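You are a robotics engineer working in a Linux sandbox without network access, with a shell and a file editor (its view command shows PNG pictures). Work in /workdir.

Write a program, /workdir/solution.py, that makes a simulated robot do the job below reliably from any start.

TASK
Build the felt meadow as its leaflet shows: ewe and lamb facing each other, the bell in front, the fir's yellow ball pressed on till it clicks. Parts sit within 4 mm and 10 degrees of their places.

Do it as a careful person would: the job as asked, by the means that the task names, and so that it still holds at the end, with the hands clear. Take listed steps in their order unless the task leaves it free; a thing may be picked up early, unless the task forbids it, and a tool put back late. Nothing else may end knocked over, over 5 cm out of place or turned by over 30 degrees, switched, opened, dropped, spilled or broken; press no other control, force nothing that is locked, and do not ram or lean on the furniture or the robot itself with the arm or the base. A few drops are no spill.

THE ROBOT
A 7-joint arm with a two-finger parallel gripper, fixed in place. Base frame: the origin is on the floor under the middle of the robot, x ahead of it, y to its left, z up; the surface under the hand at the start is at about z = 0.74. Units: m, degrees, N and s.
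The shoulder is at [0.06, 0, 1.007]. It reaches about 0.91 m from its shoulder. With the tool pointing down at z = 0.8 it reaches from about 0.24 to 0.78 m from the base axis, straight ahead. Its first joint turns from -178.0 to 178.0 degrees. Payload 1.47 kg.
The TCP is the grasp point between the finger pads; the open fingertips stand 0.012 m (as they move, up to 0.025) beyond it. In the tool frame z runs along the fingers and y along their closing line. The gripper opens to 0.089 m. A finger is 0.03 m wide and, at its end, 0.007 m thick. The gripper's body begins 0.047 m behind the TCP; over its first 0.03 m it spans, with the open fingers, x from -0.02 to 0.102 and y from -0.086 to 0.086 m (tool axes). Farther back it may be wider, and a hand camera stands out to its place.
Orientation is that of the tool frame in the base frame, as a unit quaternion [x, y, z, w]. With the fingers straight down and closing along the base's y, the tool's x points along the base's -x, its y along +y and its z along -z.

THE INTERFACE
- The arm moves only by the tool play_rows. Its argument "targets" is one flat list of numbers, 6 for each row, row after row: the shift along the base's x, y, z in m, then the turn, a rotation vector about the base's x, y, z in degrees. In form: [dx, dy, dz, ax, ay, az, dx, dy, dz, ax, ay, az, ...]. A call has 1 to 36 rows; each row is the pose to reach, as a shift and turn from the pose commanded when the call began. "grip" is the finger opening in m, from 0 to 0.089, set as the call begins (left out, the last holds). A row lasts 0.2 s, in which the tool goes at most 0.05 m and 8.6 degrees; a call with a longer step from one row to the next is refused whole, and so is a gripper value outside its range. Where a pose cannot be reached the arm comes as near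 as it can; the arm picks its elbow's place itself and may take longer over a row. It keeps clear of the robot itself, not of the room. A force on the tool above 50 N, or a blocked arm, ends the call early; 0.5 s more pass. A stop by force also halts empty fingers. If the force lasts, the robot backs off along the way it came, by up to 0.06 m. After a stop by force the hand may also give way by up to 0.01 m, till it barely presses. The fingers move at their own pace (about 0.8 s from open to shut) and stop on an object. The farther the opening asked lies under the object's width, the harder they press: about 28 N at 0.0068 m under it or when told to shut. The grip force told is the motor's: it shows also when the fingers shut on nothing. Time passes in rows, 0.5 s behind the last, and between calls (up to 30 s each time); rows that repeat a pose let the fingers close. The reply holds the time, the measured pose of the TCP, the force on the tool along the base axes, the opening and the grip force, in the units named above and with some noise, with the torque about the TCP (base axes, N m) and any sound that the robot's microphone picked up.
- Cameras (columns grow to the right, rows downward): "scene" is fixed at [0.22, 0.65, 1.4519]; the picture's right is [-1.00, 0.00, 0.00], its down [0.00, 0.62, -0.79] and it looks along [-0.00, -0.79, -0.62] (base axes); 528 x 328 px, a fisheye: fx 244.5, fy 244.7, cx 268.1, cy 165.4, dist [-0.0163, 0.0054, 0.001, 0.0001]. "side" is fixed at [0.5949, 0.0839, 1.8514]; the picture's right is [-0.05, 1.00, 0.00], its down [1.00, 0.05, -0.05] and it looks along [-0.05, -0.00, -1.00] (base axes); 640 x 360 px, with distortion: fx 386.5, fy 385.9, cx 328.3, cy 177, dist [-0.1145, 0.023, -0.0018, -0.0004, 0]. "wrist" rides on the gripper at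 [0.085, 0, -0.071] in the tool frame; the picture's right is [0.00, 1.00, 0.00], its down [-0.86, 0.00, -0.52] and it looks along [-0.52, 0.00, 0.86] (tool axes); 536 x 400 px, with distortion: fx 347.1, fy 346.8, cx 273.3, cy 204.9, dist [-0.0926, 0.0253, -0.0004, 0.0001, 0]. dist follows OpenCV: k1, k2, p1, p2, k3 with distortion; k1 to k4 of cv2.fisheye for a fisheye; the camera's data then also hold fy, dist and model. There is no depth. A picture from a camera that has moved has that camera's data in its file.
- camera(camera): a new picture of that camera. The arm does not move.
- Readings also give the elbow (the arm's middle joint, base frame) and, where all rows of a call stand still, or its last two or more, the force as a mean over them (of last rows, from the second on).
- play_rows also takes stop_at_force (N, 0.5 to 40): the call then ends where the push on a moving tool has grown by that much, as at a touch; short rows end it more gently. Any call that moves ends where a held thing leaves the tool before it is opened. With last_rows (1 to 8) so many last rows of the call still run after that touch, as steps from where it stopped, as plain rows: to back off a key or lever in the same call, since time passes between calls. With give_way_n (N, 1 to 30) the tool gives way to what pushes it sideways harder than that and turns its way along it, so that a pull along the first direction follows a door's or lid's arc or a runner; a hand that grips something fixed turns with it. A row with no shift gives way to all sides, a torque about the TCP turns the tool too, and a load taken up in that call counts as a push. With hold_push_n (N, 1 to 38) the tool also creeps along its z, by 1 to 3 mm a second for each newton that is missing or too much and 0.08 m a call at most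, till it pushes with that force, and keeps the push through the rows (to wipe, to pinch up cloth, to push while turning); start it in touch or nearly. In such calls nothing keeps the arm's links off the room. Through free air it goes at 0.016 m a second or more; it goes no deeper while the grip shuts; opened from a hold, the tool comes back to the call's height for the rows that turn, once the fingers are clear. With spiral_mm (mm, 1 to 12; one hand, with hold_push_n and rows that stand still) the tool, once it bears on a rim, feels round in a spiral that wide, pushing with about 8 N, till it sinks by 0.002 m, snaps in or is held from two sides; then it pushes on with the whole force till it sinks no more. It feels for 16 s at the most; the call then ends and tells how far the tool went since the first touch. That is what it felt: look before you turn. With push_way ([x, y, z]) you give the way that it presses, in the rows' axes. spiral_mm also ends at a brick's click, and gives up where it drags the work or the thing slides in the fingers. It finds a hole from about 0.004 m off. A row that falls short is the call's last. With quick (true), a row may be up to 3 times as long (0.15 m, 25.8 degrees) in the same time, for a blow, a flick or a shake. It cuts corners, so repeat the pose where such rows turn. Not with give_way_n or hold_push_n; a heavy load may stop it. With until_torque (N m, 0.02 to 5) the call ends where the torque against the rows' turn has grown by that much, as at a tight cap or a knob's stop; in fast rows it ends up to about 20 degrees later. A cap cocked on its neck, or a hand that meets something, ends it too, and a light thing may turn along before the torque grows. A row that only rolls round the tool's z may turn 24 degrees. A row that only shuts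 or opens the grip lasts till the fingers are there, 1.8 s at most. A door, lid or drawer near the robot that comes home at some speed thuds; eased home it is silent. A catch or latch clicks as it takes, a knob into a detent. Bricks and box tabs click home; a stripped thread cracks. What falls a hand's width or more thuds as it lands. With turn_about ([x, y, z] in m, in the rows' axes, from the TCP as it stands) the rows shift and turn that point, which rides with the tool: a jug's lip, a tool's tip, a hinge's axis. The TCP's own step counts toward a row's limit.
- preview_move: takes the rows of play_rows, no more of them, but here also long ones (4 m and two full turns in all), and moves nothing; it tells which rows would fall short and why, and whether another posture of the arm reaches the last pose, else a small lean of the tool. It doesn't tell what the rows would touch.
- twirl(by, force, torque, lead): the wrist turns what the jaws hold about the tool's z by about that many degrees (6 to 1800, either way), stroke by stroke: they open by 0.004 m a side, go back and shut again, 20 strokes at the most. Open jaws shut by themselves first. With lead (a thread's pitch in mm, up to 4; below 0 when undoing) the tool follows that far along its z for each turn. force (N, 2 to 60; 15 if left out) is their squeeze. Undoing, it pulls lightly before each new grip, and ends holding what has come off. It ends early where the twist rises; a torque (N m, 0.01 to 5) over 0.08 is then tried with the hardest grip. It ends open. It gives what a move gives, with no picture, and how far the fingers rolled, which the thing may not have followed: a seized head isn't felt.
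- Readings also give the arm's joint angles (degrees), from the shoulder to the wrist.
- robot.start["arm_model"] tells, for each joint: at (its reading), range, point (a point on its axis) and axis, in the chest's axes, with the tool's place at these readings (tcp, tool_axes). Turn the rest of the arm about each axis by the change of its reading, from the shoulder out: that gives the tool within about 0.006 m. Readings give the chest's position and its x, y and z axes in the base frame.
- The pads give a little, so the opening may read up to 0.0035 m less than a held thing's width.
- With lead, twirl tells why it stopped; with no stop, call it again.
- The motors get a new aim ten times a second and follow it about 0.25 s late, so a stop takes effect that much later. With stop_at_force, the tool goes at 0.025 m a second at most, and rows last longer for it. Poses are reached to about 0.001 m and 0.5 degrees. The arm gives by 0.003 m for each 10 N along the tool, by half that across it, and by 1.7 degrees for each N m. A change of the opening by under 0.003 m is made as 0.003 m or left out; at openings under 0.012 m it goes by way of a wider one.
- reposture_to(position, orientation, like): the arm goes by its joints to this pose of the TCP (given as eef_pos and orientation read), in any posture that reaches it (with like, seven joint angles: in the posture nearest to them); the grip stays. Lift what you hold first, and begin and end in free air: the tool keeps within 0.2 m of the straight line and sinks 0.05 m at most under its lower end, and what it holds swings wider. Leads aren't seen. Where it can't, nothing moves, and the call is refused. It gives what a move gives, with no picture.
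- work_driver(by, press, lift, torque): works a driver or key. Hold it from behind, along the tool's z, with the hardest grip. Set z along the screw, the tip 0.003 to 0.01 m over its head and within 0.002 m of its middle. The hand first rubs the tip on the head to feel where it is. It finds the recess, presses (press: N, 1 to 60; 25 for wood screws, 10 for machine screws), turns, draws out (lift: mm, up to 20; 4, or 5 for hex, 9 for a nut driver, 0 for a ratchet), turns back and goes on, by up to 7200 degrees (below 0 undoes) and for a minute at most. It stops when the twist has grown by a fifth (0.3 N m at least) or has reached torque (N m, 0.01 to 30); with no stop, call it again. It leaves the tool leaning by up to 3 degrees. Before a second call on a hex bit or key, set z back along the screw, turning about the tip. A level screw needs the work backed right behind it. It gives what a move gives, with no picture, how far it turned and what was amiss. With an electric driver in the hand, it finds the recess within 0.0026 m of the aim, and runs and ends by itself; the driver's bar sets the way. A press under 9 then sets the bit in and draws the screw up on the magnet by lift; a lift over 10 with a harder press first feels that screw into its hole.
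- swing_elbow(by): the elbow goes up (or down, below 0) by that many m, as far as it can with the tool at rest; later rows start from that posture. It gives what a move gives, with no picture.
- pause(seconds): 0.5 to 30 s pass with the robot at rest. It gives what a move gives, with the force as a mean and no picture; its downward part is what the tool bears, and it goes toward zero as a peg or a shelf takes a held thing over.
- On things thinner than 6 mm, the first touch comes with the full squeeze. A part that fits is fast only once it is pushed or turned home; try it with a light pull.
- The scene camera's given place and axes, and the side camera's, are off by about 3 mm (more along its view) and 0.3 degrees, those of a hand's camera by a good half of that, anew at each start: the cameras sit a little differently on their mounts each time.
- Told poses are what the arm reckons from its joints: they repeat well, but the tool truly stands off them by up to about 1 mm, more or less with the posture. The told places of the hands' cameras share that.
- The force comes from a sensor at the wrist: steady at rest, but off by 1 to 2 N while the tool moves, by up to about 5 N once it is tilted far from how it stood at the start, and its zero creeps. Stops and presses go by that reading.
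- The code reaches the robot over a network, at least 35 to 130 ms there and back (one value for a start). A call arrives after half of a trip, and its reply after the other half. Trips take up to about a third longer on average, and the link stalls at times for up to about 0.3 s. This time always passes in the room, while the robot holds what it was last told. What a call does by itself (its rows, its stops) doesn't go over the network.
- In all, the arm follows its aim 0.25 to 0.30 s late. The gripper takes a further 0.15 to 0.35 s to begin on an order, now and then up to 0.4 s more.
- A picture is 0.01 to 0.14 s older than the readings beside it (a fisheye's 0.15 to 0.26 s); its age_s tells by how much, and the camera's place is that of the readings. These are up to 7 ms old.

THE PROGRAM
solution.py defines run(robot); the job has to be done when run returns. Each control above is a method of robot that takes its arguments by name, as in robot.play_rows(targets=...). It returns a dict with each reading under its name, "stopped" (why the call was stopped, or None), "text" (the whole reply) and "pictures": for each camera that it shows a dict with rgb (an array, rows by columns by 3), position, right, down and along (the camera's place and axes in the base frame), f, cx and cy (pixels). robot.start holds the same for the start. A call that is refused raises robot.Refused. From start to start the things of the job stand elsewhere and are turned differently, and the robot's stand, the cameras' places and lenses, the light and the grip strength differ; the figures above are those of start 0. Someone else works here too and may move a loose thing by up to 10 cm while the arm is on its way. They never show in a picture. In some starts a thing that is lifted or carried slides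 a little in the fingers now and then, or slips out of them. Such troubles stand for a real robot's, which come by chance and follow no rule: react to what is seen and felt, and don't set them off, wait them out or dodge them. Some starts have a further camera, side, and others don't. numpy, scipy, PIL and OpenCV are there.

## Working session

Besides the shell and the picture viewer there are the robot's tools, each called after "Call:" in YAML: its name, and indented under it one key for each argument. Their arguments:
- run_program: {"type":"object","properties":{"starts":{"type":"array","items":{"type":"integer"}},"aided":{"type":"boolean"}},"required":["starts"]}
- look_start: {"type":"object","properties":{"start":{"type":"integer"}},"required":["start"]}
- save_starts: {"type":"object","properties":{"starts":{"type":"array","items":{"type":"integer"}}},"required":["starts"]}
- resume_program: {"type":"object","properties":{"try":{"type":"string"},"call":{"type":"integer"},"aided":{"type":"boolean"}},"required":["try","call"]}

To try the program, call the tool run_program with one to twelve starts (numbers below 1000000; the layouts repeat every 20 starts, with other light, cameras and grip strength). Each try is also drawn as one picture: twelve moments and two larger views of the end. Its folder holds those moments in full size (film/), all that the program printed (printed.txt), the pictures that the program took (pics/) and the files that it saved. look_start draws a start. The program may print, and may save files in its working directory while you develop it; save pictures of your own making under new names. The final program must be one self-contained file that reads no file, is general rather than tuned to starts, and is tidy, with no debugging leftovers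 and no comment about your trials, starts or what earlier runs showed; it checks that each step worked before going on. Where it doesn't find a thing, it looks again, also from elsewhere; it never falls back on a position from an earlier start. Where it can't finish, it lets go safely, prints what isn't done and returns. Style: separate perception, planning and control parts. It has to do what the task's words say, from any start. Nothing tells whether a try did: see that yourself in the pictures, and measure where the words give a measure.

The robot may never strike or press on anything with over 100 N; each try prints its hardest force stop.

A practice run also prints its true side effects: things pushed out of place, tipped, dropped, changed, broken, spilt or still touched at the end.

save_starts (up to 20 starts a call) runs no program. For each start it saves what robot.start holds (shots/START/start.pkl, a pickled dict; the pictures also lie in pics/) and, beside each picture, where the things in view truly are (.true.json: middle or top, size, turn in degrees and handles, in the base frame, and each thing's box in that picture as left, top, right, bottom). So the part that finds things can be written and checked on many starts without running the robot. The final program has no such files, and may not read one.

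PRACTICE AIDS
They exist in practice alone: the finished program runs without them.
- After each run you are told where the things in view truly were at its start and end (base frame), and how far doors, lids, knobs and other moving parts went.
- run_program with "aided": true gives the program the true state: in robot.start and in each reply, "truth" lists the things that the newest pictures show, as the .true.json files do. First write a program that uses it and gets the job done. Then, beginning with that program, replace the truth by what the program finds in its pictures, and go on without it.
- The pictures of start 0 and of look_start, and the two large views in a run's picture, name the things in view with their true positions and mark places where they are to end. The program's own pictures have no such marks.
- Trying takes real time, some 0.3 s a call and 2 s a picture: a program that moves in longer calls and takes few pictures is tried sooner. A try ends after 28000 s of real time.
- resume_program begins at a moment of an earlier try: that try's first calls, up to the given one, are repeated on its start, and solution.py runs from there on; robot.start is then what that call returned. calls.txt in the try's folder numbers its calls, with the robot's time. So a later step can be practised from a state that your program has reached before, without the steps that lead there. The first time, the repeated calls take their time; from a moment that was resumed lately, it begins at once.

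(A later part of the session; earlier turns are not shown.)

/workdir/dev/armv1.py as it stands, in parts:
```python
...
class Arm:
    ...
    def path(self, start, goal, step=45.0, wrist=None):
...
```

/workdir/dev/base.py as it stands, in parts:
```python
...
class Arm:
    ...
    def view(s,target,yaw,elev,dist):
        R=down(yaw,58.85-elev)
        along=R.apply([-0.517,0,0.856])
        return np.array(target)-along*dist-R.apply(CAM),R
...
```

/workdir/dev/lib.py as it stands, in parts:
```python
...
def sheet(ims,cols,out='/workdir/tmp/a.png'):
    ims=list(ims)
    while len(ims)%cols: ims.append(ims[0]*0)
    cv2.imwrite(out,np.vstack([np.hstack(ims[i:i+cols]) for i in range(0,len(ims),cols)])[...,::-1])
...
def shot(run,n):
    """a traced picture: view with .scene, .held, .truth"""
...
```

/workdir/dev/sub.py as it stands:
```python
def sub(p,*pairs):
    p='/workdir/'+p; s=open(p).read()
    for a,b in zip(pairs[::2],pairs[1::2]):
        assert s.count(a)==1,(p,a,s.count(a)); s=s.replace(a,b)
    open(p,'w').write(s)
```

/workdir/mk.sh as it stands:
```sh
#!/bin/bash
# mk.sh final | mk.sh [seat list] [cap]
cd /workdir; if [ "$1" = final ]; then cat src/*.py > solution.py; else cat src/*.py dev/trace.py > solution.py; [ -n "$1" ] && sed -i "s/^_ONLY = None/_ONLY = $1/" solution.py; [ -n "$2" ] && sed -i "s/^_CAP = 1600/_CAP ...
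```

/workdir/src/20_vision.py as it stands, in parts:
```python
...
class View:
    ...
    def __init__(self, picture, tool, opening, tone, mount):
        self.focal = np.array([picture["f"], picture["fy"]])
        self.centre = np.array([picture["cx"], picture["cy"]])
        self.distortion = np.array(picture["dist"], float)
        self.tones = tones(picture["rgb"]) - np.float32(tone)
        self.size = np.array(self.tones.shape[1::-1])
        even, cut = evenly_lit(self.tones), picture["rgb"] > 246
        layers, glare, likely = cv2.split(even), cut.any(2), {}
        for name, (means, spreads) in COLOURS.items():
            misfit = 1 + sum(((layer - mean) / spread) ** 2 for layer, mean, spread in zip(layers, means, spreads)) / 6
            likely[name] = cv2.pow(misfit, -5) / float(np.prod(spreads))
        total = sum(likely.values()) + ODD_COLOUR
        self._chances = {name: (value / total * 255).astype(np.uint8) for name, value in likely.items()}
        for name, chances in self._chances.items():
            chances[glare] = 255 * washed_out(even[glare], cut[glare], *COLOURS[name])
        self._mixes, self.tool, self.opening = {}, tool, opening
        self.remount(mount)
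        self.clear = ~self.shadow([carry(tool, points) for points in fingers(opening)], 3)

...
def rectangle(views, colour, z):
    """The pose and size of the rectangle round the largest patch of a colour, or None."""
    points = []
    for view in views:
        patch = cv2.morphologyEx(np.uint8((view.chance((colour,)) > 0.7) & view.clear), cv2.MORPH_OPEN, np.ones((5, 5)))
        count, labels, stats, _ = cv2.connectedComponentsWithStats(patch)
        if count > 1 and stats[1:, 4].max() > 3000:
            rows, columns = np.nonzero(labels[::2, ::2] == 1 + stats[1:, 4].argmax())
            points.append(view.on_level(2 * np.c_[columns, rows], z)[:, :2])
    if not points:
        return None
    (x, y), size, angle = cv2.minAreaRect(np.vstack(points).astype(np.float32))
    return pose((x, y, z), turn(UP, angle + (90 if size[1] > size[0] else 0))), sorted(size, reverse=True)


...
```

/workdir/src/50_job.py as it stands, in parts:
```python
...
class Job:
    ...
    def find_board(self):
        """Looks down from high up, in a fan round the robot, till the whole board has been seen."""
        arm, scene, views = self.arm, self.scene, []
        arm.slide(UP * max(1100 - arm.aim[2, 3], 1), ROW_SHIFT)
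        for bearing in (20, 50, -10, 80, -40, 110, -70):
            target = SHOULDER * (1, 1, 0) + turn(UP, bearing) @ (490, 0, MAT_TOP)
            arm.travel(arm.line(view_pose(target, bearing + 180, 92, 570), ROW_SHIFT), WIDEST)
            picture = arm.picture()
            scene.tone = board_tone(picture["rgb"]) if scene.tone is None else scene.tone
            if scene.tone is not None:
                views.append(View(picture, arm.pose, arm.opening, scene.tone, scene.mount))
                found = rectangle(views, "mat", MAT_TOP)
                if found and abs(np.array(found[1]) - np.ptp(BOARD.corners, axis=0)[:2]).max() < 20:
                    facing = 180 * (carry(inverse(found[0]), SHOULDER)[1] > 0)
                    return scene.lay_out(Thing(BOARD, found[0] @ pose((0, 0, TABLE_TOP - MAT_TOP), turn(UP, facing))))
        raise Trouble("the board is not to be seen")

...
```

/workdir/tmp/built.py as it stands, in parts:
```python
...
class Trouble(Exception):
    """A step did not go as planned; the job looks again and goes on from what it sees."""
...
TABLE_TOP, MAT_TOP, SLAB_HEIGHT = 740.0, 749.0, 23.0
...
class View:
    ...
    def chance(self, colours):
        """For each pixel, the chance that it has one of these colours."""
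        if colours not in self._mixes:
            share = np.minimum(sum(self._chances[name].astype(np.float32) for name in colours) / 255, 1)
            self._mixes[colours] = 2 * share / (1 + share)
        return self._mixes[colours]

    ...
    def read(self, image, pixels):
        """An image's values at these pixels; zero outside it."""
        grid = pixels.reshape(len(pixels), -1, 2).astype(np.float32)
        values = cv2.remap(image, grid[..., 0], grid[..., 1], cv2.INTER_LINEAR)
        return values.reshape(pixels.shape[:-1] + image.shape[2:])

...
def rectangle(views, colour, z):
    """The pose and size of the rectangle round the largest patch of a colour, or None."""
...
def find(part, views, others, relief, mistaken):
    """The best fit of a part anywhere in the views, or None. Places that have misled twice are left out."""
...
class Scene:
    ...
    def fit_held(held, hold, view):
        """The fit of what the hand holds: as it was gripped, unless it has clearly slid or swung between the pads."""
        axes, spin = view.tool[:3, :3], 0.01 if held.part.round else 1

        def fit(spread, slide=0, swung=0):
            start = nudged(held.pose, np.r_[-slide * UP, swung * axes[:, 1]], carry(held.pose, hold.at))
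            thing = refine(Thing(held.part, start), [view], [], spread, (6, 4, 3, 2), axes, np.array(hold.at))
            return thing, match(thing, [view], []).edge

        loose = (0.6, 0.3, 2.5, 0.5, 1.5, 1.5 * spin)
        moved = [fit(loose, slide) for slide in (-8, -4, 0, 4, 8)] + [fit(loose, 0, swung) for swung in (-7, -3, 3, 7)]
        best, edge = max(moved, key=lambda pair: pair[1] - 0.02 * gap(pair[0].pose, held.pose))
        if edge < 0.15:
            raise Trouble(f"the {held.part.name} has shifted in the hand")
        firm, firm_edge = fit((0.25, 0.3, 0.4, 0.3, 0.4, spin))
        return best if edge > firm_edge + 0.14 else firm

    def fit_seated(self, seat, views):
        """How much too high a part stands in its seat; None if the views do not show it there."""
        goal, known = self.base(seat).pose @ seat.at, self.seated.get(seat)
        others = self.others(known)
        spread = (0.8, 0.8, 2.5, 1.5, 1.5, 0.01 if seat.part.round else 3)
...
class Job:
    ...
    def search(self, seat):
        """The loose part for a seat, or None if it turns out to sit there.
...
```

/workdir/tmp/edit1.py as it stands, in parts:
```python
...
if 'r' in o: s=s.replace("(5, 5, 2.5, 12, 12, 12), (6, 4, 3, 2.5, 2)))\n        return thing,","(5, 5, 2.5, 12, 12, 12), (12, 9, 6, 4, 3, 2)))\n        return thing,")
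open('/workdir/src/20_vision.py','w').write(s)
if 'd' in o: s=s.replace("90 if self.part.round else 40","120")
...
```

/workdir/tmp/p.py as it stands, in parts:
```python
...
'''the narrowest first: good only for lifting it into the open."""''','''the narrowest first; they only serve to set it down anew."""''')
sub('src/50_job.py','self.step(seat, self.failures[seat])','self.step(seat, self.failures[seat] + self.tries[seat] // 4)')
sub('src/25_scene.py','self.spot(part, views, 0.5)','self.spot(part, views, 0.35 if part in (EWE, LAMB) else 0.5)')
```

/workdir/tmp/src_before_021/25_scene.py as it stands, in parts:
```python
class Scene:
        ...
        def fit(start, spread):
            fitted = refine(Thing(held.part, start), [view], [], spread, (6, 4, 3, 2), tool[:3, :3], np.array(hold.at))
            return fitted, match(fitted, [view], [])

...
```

```bash
cd /workdir && ls runs/058_start225 runs/058_start225/pics | head -60; cat runs/058_start225/printed.txt | tail -20; cat dev/lib.py; cat dev/trace.py | head -80
```

```text
runs/058_start225:
calls.txt
film
film.png
log.txt
pics
printed.txt
solution.py
v001.pkl
v002.pkl
v003.pkl
v004.pkl
v005.pkl
v006.pkl
v007.pkl
v008.pkl
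v009.pkl
v010.pkl
v011.pkl
v012.pkl
v013.pkl
v014.pkl
v015.pkl
v016.pkl
v017.pkl
v018.pkl

runs/058_start225/pics:
000_scene.json
000_scene.png
000_side.json
000_side.png
000_wrist.json
000_wrist.png
004_wrist.json
004_wrist.png
006_wrist.json
006_wrist.png
009_wrist.json
009_wrist.png
011_wrist.json
011_wrist.png
014_wrist.json
014_wrist.png
017_wrist.json
017_wrist.png
023_wrist.json
023_wrist.png
025_wrist.json
025_wrist.png
028_wrist.json
028_wrist.png
030_wrist.json
030_wrist.png
033_wrist.json
033_wrist.png
036_wrist.json
036_wrist.png
042_wrist.json
042_wrist.png
Trouble while looking: a move was refused: row 22 steps farther than a row can; nothing moved
Trouble while looking: a move was refused: row 22 steps farther than a row can; nothing moved
Stopped: a move was refused: row 22 steps farther than a row can; nothing moved
Not done: black leg, black leg, black leg, black leg, brown leg, brown leg, brown leg, brown leg, ewe's body, lamb's body, tail pompom, collar, ewe's head, lamb's head, trunk, largest tier, large tier, small tier, smallest tier, yellow ball
[84s c47] END cpu 3

import pickle,glob,os,time,sys
_src=''.join(open(f).read() for f in sorted(glob.glob('/workdir/src/*.py')))
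open('/workdir/tmp/built.py','w').write(_src); sys.path.insert(0,'/workdir/tmp')
exec(compile(_src,'/workdir/tmp/built.py','exec'))
np.set_printoptions(precision=2,suppress=True,linewidth=170)
def rd(f): return pickle.load(open(f,'rb'))
def toolpose(s): return pose(1000*np.array(s['eef_pos']),Rotation.from_quat(s['orientation']).as_matrix())
def load(f,tone=None,mount=CAMERA):
    r=rd(f); p=r['pictures']['wrist']; s=r['state']
    v=View(p,toolpose(s),1000*s['grip_width'],board_tone(p['rgb']) if tone is None else tone,mount); v.rgb=p['rgb']; v.tool=toolpose(s); v.name=os.path.basename(f)[:-4]; v.opening=1000*s['grip_width']; return v
PAL=dict(mat=(120,80,170),grass=(110,200,60),fir=(0,100,70),wood=(230,170,70),beige=(0,220,220),brown=(130,60,20),white=(255,255,255),dark=(60,60,60),red=(255,0,0),yellow=(255,255,0),cloth=(170,130,0),shade=(0,0,120))
def labels(v):
    im=sum(v._chances[n][...,None]/255*np.array(c) for n,c in PAL.items()); im[~v.clear]=im[~v.clear]*0.5+[100,0,60]; return im.astype(np.uint8)
def crop(v,things,others=(),size=240,text='',centre=None,span=None,img=None):
    t=things[0]; uv=v.pixels(carry(t.pose,t.part.corners)); m=(uv.max(0)+uv.min(0))/2 if centre is None else centre; sc=size/(span or (uv.max(0)-uv.min(0)).max()*1.15+14)
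    im=cv2.warpAffine(v.rgb if img is None else img,np.array([[-sc,0,size/2+m[0]*sc],[0,-sc,size/2+m[1]*sc]]),(size,size),flags=cv2.INTER_CUBIC)
    for t in things:
        for p,P,n in outline(v,t,in_the_way(v,t,others)):
            for q in v.pixels(P): 
                x,y=np.round(size/2-(q-m)*sc).astype(int)
                if 0<=x<size and 0<=y<size: im[y:y+2,x:x+2]=(0,255,255)
    for k,l in enumerate(text.split('\n')): cv2.putText(im,l,(2,12+13*k),0,0.42,(255,255,0),1)
    return im
def sheet(ims,cols,out='/workdir/tmp/a.png'):
    ims=list(ims)
    while len(ims)%cols: ims.append(ims[0]*0)
    cv2.imwrite(out,np.vstack([np.hstack(ims[i:i+cols]) for i in range(0,len(ims),cols)])[...,::-1])
NAMES={'meadow slab':SLAB,'black leg':BLACK_LEG,'brown leg':BROWN_LEG,'ewe body':EWE,'lamb body':LAMB,'ewe head':EWE_HEAD,'lamb head':LAMB_HEAD,'bell collar':COLLAR,'tail pompom':POMPOM,'felt top ball':BALL,'largest fir tier':TIERS[0],'large fir tier':TIERS[1],'small fir tier':TIERS[2],'smallest fir tier':TIERS[3],'fir trunk':TRUNK}
SETS=(0,2,3,4,6,8,11,12,13,16,19)
def truth(i):
    T=rd(f'/workdir/data/{i}/things.pkl'); out={}
    for n,t in T.items():
        if n in NAMES:
            p=NAMES[n]; R=turn(UP,t['yaw']); c=(p.corners.min(0)+p.corners.max(0))/2; out[p]=Thing(p,pose(np.array(t['centre'])*1000-R@c,R)); out[p].true=t
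    t=T['fir trunk']; RB=turn(UP,t['yaw']); o=np.array(t['centre'])*1000-RB@[230,-40,0]; o[2]=740; out[BOARD]=Thing(BOARD,pose(o,RB))
    return out
PARTS={p.name:p for p in [BOARD,*NAMES.values()]}
_M={}
def mount_of(run):
    if run not in _M:
        _M[run]=CAMERA; _M[run]=calibrate([shot(run,n) for n in range(1,5)])
    return _M[run]
def shot(run,n):
    """a traced picture: view with .scene, .held, .truth"""
    r=rd(f'/workdir/runs/{run}/v{n:03d}.pkl'); p=r['picture']; p['rgb']=cv2.imdecode(p['jpg'],1); s=r['state']
    if run<'021': r['mount']=mount_of(run)
    v=View(p,toolpose(s),1000*s['grip_width'],r['tone'] if r['tone'] is not None else board_tone(p['rgb']),r['mount']); v.rgb=p['rgb']; v.tool=toolpose(s); v.r=r
    sc=v.scene=Scene(); T=[Thing(PARTS[n],q) for n,q in r['things']]; sc.tone,sc.mount=r['tone'],r['mount']
    if T:
        sc.things=[t for t in T if t.part not in (BOARD,SLAB)]; sc.lay_out(*[t for t in T if t.part in (BOARD,SLAB)]); sc.seated={SEATS[i]:T[k] for i,k in r['seated'].items()}
    v.held=r['held'] and Thing(PARTS[r['held'][0]],v.tool@r['held'][1]); v.hold=r['held'] and v.held.part.holds[r['held'][2]]
    v.truth=[t for t in r['truth'] if t['name'] in NAMES]
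    return v
def full(v,things=None,text=''):
    im=v.rgb.copy(); T=(v.scene.things+([v.held] if v.held else [])) if things is None else things
    for t in T:
        for p,P,n in outline(v,t,in_the_way(v,t,v.scene.others())):
            for x,y in v.pixels(P).round().astype(int):
                if 0<=x<536 and 0<=y<400: im[y,x]=(0,255,255)
    cv2.putText(im,text,(4,16),0,0.55,(255,255,0),1); return im


# ---- development tracing (not part of the final program)
import sys, pickle, time, traceback, zlib
np.set_printoptions(precision=1, suppress=True, linewidth=200)
_T = dict(n=0, t=0.0, calls=0, truth={}, job=None, cpu=time.process_time(), m=None)
_CAP = 1600
_ONLY = None
if _ONLY:
    _miss0 = Job.missing
    Job.missing = lambda self: [s for s in _miss0(self) if SEATS.index(s) in _ONLY]
    Job.review = lambda self: None
_hi = lambda part, hold: part.holds.index(hold) if hold in part.holds else -1
class _Cap(BaseException): pass
def _log(*a): print(f"[{_T['t']:.0f}s c{_T['calls']}]", *a, flush=True)
def _truth(r):
    t = r.get('truth')
    if t: _T['truth'] = t if isinstance(t, list) else t.get('things', [])
_read0 = Arm._read
def _read(self, reply):
    _read0(self, reply); _T['t'] = reply['time']; _T['reply'] = {k: v for k, v in reply.items() if k not in ('pictures', 'truth')}
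    if 'heard' in reply.get('text', ''): _log('   HEARD', reply['text'].partition('heard')[2][:60].split('\n')[0])
    if reply.get('stopped') and 'as much as' not in reply['stopped']: _log('   STOP', reply['stopped'][:90], self.pose[:3, 3], self.force, [f.name for f in traceback.extract_stack()[-9:-2] if f.name[0] not in '_g'])
    if reply.get('stopped') and 'as much as' in reply['stopped'] and "row's line" not in reply['stopped']: _log('   OFFLINE', reply['stopped'][-60:])
    if _T['t'] > _CAP: raise _Cap()
Arm._read = _read
_play0 = Arm.play
def _play(self, poses, *a, **k):
    _T['calls'] += (len(poses) + 35) // 36
    return _play0(self, poses, *a, **k)
Arm.play = _play
def _picture(self):
    r = self.robot.camera(camera='wrist'); _T['calls'] += 1; _T['n'] += 1; _truth(r); j = _T['job']; sc = j.scene
    p = dict(r['pictures']['wrist']); p['jpg'] = cv2.imencode('.png', p.pop('rgb'))[1]
    pickle.dump(dict(picture=p, state=_T['reply'], truth=_T['truth'], tone=sc.tone, mount=sc.mount, where=[f.name for f in traceback.extract_stack()[-7:-1]],
                     things=[(t.part.name, t.pose) for t in sc.others()], seated={SEATS.index(s): sc.others().index(t) for s, t in sc.seated.items()},
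                     held=j.held and (j.held.part.name, j.held.pose, _hi(j.held.part, j.hold))), open(f"v{_T['n']:03d}.pkl", 'wb'))
    return r['pictures']['wrist']
Arm.picture = _picture
def _wrap(cls, name, show):
    f = getattr(cls, name); static = isinstance(cls.__dict__[name], staticmethod)
    def g(self, *a, **k):
        pre = [x.pose.copy() if isinstance(x, Thing) else self.base(x).pose.copy() if isinstance(x, Seat) and cls is Scene else None for x in a]
        out = f(*a, **k) if static else f(self, *a, **k); s = show(self, a, out, pre)
        if s: _log(s)
        return out
    setattr(cls, name, g)
_match0 = match
def match(thing, views, others):
    m = _match0(thing, views, others); _T.setdefault('ms', []).append((thing, m)); del _T['ms'][:-3]; return m
_m = lambda m: f"m{m.seen:.2f}/{m.fill:.2f}/{m.edge:.2f}"
def _d(a, b, part, R=np.eye(3), at=None):
    at = part.middle if at is None else at
    return f"d{(carry(b, at) - carry(a, at)) @ R} r{swing(a, b) @ R}"
_N = {'black leg':BLACK_LEG,'brown leg':BROWN_LEG,'ewe body':EWE,'lamb body':LAMB,'ewe head':EWE_HEAD,'lamb head':LAMB_HEAD,'bell collar':COLLAR,'tail pompom':POMPOM,'felt top ball':BALL,'largest fir tier':TIERS[0],'large fir tier':TIERS[1],'small fir tier':TIERS[2],'smallest fir tier':TIERS[3],'fir trunk':TRUNK}
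def _vs(thing, tool=np.eye(4)):
    c = carry(thing.pose, (thing.part.corners.min(0) + thing.part.corners.max(0)) / 2)
    T = [t for t in _T['truth'] if _N.get(t['name']) is thing.part]
    if not T: return ''
    t = min(T, key=lambda t: np.linalg.norm(np.array(t['centre']) * 1000 - c))
    return f"TRUE{(np.array(t['centre']) * 1000 - c) @ tool[:3, :3]} tilt{t.get('tilt')}" + ('' if thing.part.round else f" yaw{wrap(t['yaw'] - heading(thing.pose[:3, 0])):.0f}")
def _seated(s, a, o, p):
    goal = s.base(a[0]).pose @ a[0].at; t, m = max(_T['ms'], key=lambda pair: pair[1].score - 0.01 * gap(pair[0].pose, goal))
    return f"  v{_T['n']} seated {a[0].part.name} {'NONE' if o is None else 'ok'} {_d(goal, t.pose, t.part)} {_m(m)} {_vs(Thing(a[0].part, goal))}"
_wrap(Scene, 'take_stock', lambda s, a, o, p: 'stock ' + '; '.join(f"{t.part.name[:7]} {carry(inverse(s.board.pose), t.middle)[:2].round().astype(int)} t{t.tilt:.0f}" for t in s.things if not s.on_stand(t)) + f" | on stands {sum(s.on_stand(t) for t in s.things)} mount {s.mount[:3,3]}")
_wrap(Scene, 'update', lambda s, a, o, p: f"  v{_T['n']} update {a[0].part.name} {o} d{a[0].middle - carry(p[0], a[0].part.middle)} tilt{a[0].tilt:.0f} " + ' '.join(_m(_match0(a[0], [v], s.others(a[0]))) for v in a[1][-2:]) + ' ' + _vs(a[0]))
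_wrap(Scene, 'fit_held', lambda s, a, o, p: f"  v{_T['n']} held {_d(p[0], o.pose, a[0].part, a[2].tool[:3,:3], a[1].at)} {_m(_match0(o, [a[2]], []))} {_vs(o, a[2].tool)}")
_wrap(Scene, 'fit_base', lambda s, a, o, p: f"  v{_T['n']} base {'' if o else 'NONE'} {_d(p[0], _T['ms'][-1][0].pose, a[0].base, at=np.add(a[0].at[:3,3], UP*a[0].depth))} {_m(_T['ms'][-1][1])}")
_wrap(Scene, 'fit_seated', _seated)
_wrap(Job, 'take', lambda s, a, o, p: f"TAKE {a[0].part.name} h{_hi(a[0].part, a[1].hold)} at{carry(a[1].held, a[1].hold.at)} ang{np.array(hand_angles(a[1].tool))} w{s.arm.opening:.1f} gf{s.arm.squeeze} {_T.get('park')}")
_wrap(Job, 'unwind', lambda s, a, o, p: f'UNWOUND {s.arm.joints.round()}')
_wrap(Job, 'park', lambda s, a, o, p: "PARKED")
_wrap(Job, 'survey', lambda s, a, o, p: "SURVEYED")
_wrap(Job, 'review', lambda s, a, o, p: f"REVIEWED {[x.part.name for x in s.missing()]}")
_wrap(Job, 'press', lambda s, a, o, p: f"  PRESSED {a[0].part.name} click {s.arm.clicked}")
_wrap(Arm, 'holds', lambda s, a, o, p: '' if o else f"  NOHOLD w{s.opening:.1f} gf{s.squeeze} for {a[0].width}")
_feel0 = Arm.feel
def _feel(self, goal, force, step=5):
    o = _feel0(self, goal, force, step)
    if o: _T.setdefault('touch', []).append(round(float(self.pose[2, 3] - goal[2, 3]), 1))
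```

```bash
cd /workdir && cat > tmp/t1.py <<'E'
exec(open('dev/lib.py').read())
vs=[shot('058_start225',n) for n in range(1,7)]
ims=[]
for v in vs[:4]:
    ims+= [v.rgb, np.dstack([np.uint8(255*v.chance(('mat',)))]*3)]
    print(v.r['tone'], rectangle([v],'mat',MAT_TOP) and rectangle([v],'mat',MAT_TOP)[1])
sheet([cv2.resize(i,None,fx=.7,fy=.7) for i in ims],4)
E
python tmp/t1.py
```

```text
None [717.0015869140625, 477.091796875]
[ 5.1  -0.13  0.2 ] [636.1043090820312, 418.6682434082031]
[ 5.1  -0.13  0.2 ] [588.2052001953125, 338.3511962890625]
[ 5.1  -0.13  0.2 ] [418.6832275390625, 299.966552734375]
```

View /workdir/tmp/a.png

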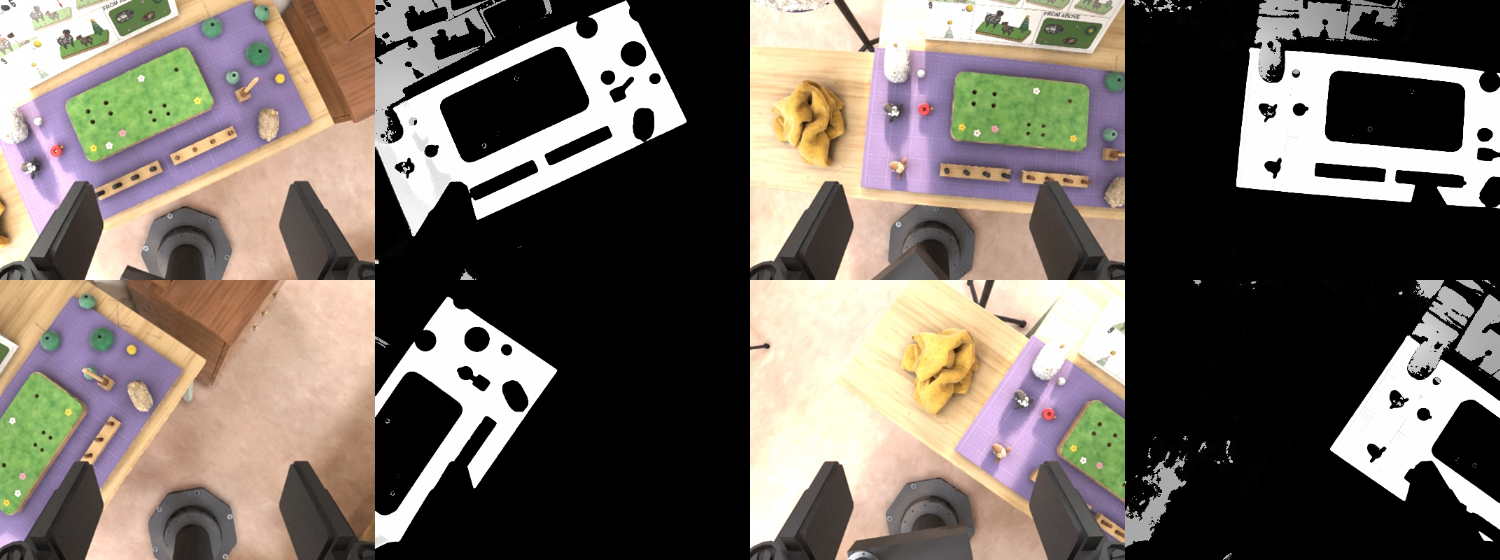

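```bash
cd /workdir && cat > tmp/t1.py <<'E'
exec(open('dev/lib.py').read())
vs=[shot('058_start225',n) for n in range(1,7)]
for v in vs[:4]:
    cut=(v.rgb>246).sum(2); m=v.chance(('mat',))>0.7
    print([int((m&(cut==k)).sum()) for k in range(4)])
    c0=v.clear.copy()
    for k in (3,2,1):
        v.clear=c0&(cut<k)
        print('  ',k, rectangle([v],'mat',MAT_TOP)[1])
E
python tmp/t1.py; sed -n 80,200p dev/trace.py
```

```text
[43295, 599, 3884, 8049]
   3 [717.0015869140625, 337.8816833496094]
   2 [682.9515991210938, 337.8816833496094]
   1 [678.9332885742188, 337.8816833496094]
[43432, 212, 15, 3022]
   3 [636.1043090820312, 337.56890869140625]
   2 [636.1043090820312, 337.56890869140625]
   1 [636.1043090820312, 337.56890869140625]
[28014, 166, 22, 0]
   3 [588.2052001953125, 338.3511962890625]
   2 [588.2052001953125, 338.3511962890625]
   1 [588.2052001953125, 338.3511962890625]
[24233, 735, 87, 6561]
   3 [336.9515075683594, 299.966552734375]
   2 [337.1275634765625, 299.0343322753906]
   1 [344.2207336425781, 288.7315368652344]
    if o: _T.setdefault('touch', []).append(round(float(self.pose[2, 3] - goal[2, 3]), 1))
    return o
Arm.feel = _feel
_ins0 = Job.insert
def _ins(self, seat, placing):
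    _T['touch'] = []; o = _ins0(self, seat, placing)
    _log(f"  insert {o} short{placing.short:.1f} T{_T['touch']} ang{np.array(hand_angles(self.arm.pose))} F{self.arm.force}"); return o
Job.insert = _ins
_rest0 = Arm.rest
def _rest(self, at=None):
    o = _rest0(self, at); _T.setdefault('touch', []).append(round(float(o[2]), 1)); return o
Arm.rest = _rest
_ease0 = Job.ease_on
def _ease(self, seat, placing):
    _T['touch'] = []; o = _ease0(self, seat, placing)
    _log(f"  ease {o} short{placing.short:.1f} F{_T['touch']} lean{self.scene.base(seat).pose[:2, 2] * 127} w{self.arm.opening:.1f}"); return o
Job.ease_on = _ease
_DROP = None
_travel0 = Arm.travel
def _travel(self, rows, opening=None):
    j = _T['job']; rng = _T.setdefault('rng', np.random.default_rng(int(self.robot.start['pictures']['wrist']['rgb'].astype(int).sum()) if 'wrist' in self.robot.start['pictures'] else 0))
    if _DROP and j.held and len(rows) > 5 and traceback.extract_stack()[-2].name == 'go' and j.missing():
        k = SEATS.index(j.missing()[0]); seen = _T.setdefault('dropped', set())
        if k not in seen and (seen.add(k) or rng.random() < _DROP.get(k, _DROP.get('all', 0))):
            i = int(rng.integers(0, len(rows) - 3))
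            if i: self.play(rows[:i])
            with suppress(Dropped): self.play(rows[i:i + 5], min(self.opening + 14, 88))
            self.aim = self.pose; _log('DROP', j.held.part.name, i, len(rows), carry(inverse(j.scene.board.pose), self.pose[:3, 3]))
            raise Dropped('dropped on purpose')
    return _travel0(self, rows, opening)
Arm.travel = _travel
_wrap(Job, 'sweep', lambda s, a, o, p: "DRAGGED")
_wrap(Job, 'choose', lambda s, a, o, p: _T.__setitem__('park', '' if o[1] is None else f"park{angle_between(o[1].goals[0][:3, 2], UP):.0f}/{len(o[1].goals)}"))
_init0 = Job.__init__
def _init(self, robot): _T['job'] = self; _init0(self, robot)
Job.__init__ = _init
_tr0 = Trouble.__init__
def _tr(self, *a): _tr0(self, *a); _log('   raise', str(a[0])[:70], [f.name for f in traceback.extract_stack()[-7:-1] if f.name[0] != '_' and f.name != 'g'])
Trouble.__init__ = _tr
_run0 = run
def run(robot):
    out = sys.stdout; sys.stdout = open('log.txt', 'w'); _truth(robot.start)
    try: _run0(robot)
    except _Cap: print('Stopped: CAP')
    except Exception: traceback.print_exc(file=sys.stdout)
    _log('END cpu', round(time.process_time() - _T['cpu'])); sys.stdout.flush(); sys.stdout = out
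    print(''.join(l for l in open('log.txt') if l.startswith(('Trouble', 'Stopped', 'Not done', 'The meadow')) or 'Error' in l or 'END' in l)[-700:])
```

```bash
cd /workdir && python - <<'E'
exec(open('dev/sub.py').read())
sub('src/20_vision.py',
"""        self._mixes, self.tool, self.opening = {}, tool, opening
""","""        self._mixes, self.tool, self.opening, self.blank = {}, tool, opening, cut.all(2)
""",
"""        patch = cv2.morphologyEx(np.uint8((view.chance((colour,)) > 0.7) & view.clear), cv2.MORPH_OPEN, np.ones((5, 5)))
        count, labels, stats, _ = cv2.connectedComponentsWithStats(patch)
""","""        patch = np.uint8((view.chance((colour,)) > 0.7) & view.clear & ~view.blank)
        count, labels, stats, _ = cv2.connectedComponentsWithStats(cv2.morphologyEx(patch, cv2.MORPH_OPEN, np.ones((5, 5))))
""")
sub('src/50_job.py',
"""        for bearing in (20, 50, -10, 80, -40, 110, -70):
""","""        for bearing in (20, 50, -10, -40, -70, -10, 50, 80, 110, 50):
""",
"""                found = rectangle(views, "mat", MAT_TOP)
                if found and abs""","""            for first in range(len(views)):
                found = rectangle(views[first:], "mat", MAT_TOP)
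                if found and abs""")
E
cat > tmp/t1.py <<'E'
exec(open('dev/lib.py').read())
import sys
for run in sorted(glob.glob('runs/05[28]_*')):
    run=os.path.basename(run)
    vs=[]
    for n in range(1,12):
        try: vs.append(shot(run,n))
        except Exception as e: break
    fb=[v for v in vs if 'find_board' in v.r['where']]
    sc=[v for v in vs if 'scan' in v.r['where']][:5]
    out=[np.round(rectangle(fb[:k+1],'mat',MAT_TOP)[1]) for k in range(min(len(fb),3))]
    print(run,out, sc and np.round(rectangle(sc,'mat',MAT_TOP)[1]), sc and np.round(rectangle(sc,'grass',MAT_TOP+23)[1]))
E
python tmp/t1.py
```

```text
052_start221 [array([716., 337.])] [718. 338.] [318. 156.]
052_start225 [array([718., 338.])] [719. 338.] [318. 156.]
052_start227 [array([717., 338.])] [718. 340.] [316. 157.]
052_start228 [array([724., 341.])] [722. 342.] [319. 158.]
052_start230 [array([720., 340.])] [720. 342.] [317. 158.]
052_start234 [array([716., 338.])] [718. 339.] [316. 157.]
058_start225 [array([717., 338.]), array([717., 339.]), array([720., 340.])] [] []
058_start422 [array([713., 338.])] [717. 337.] [319. 155.]
058_start429 [array([604., 339.]), array([604., 339.]), array([720., 340.])] [721. 342.] [319. 159.]
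058_start432 [array([719., 338.])] [719. 340.] [317. 158.]
058_start436 [array([717., 338.])] [721. 338.] [319. 156.]
058_start443 [array([520., 338.]), array([722., 339.])] [721. 339.] [317. 157.]
058_start461 [array([716., 338.])] [719. 338.] [315. 156.]
058_start467 [array([717., 338.])] [718. 339.] [317. 157.]
058_start476 [array([719., 338.])] [720. 340.] [317. 157.]
058_start481 [array([716., 337.])] [720. 339.] [319. 157.]
```

```bash
cd /workdir && python - <<'E'
import re,glob,collections
D=collections.defaultdict(list)
for f in sorted(glob.glob('runs/05[28]_*/log.txt')):
    part=None; L=open(f).read().split('\n')
    for i,l in enumerate(L):
        m=re.search(r'TAKE (.*?) h-?\d',l)
        if m: part=m.group(1)
        m=re.search(r'held d.* m[\d.]+/[\d.]+/([\d.]+)',l)
        if m:
            e=float(m.group(1)); D[part].append(e)
            if e<0.3: print(f[5:17],part,l[:130], '|', ' '.join(x[x.find(']')+1:][:40] for x in L[i+1:i+4] if 'insert' in x or 'ease' in x))
for k,v in D.items(): print(k,len(v),min(v),sorted(v)[len(v)//10],sorted(v)[len(v)//2])
E
```

```text
058_start461 ewe's body [367s c230]   v37 held d[-0.1 -0.5  0. ] r[ 0.7  0.1 -0.1] m0.66/0.69/0.11 TRUE[-1.7 -0.1 -4.5] tilt4 yaw2 |    insert False short0.0 T[11.5, 11.3, 1
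058_start461 ewe's body [414s c260]   v38 held d[-0.1 -0.4  0.1] r[0.4 0.1 0.1] m0.67/0.69/0.12 TRUE[-1.6  0.4 -4.4] tilt4 yaw2 |    insert False short0.0 T[11.7, 11.4, 1
black leg 61 0.65 0.81 0.92
brown leg 60 0.65 0.71 0.78
ewe's body 18 0.11 0.12 0.79
lamb's body 14 0.51 0.57 0.64
tail pompom 14 0.42 0.44 0.53
collar 13 0.65 0.7 0.72
ewe's head 12 0.41 0.44 0.79
lamb's head 12 0.56 0.59 0.8
trunk 12 0.64 0.69 0.75
largest tier 12 0.78 0.78 0.82
large tier 12 0.73 0.78 0.81
small tier 12 0.68 0.71 0.8
smallest tier 12 0.81 0.81 0.83
yellow ball 12 0.48 0.54 0.66
```

```bash
cd /workdir && python - <<'E'
exec(open('dev/sub.py').read())
sub('src/25_scene.py',
"""        if edge < 0.15:
            raise Trouble(f"the {held.part.name} has shifted in the hand")
        firm, firm_edge = fit((0.25, 0.3, 0.4, 0.3, 0.4, spin))
        return best if edge > firm_edge + 0.14 else firm
""","""        firm, firm_edge = fit((0.25, 0.3, 0.4, 0.3, 0.4, spin))
        if edge < firm_edge + 0.14:
            best, edge = firm, firm_edge
        if edge < 0.18:
            raise Trouble(f"the {held.part.name} has shifted in the hand")
        return best
""")
E
./mk.sh "" 4000
```

```text
2325 solution.py
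```

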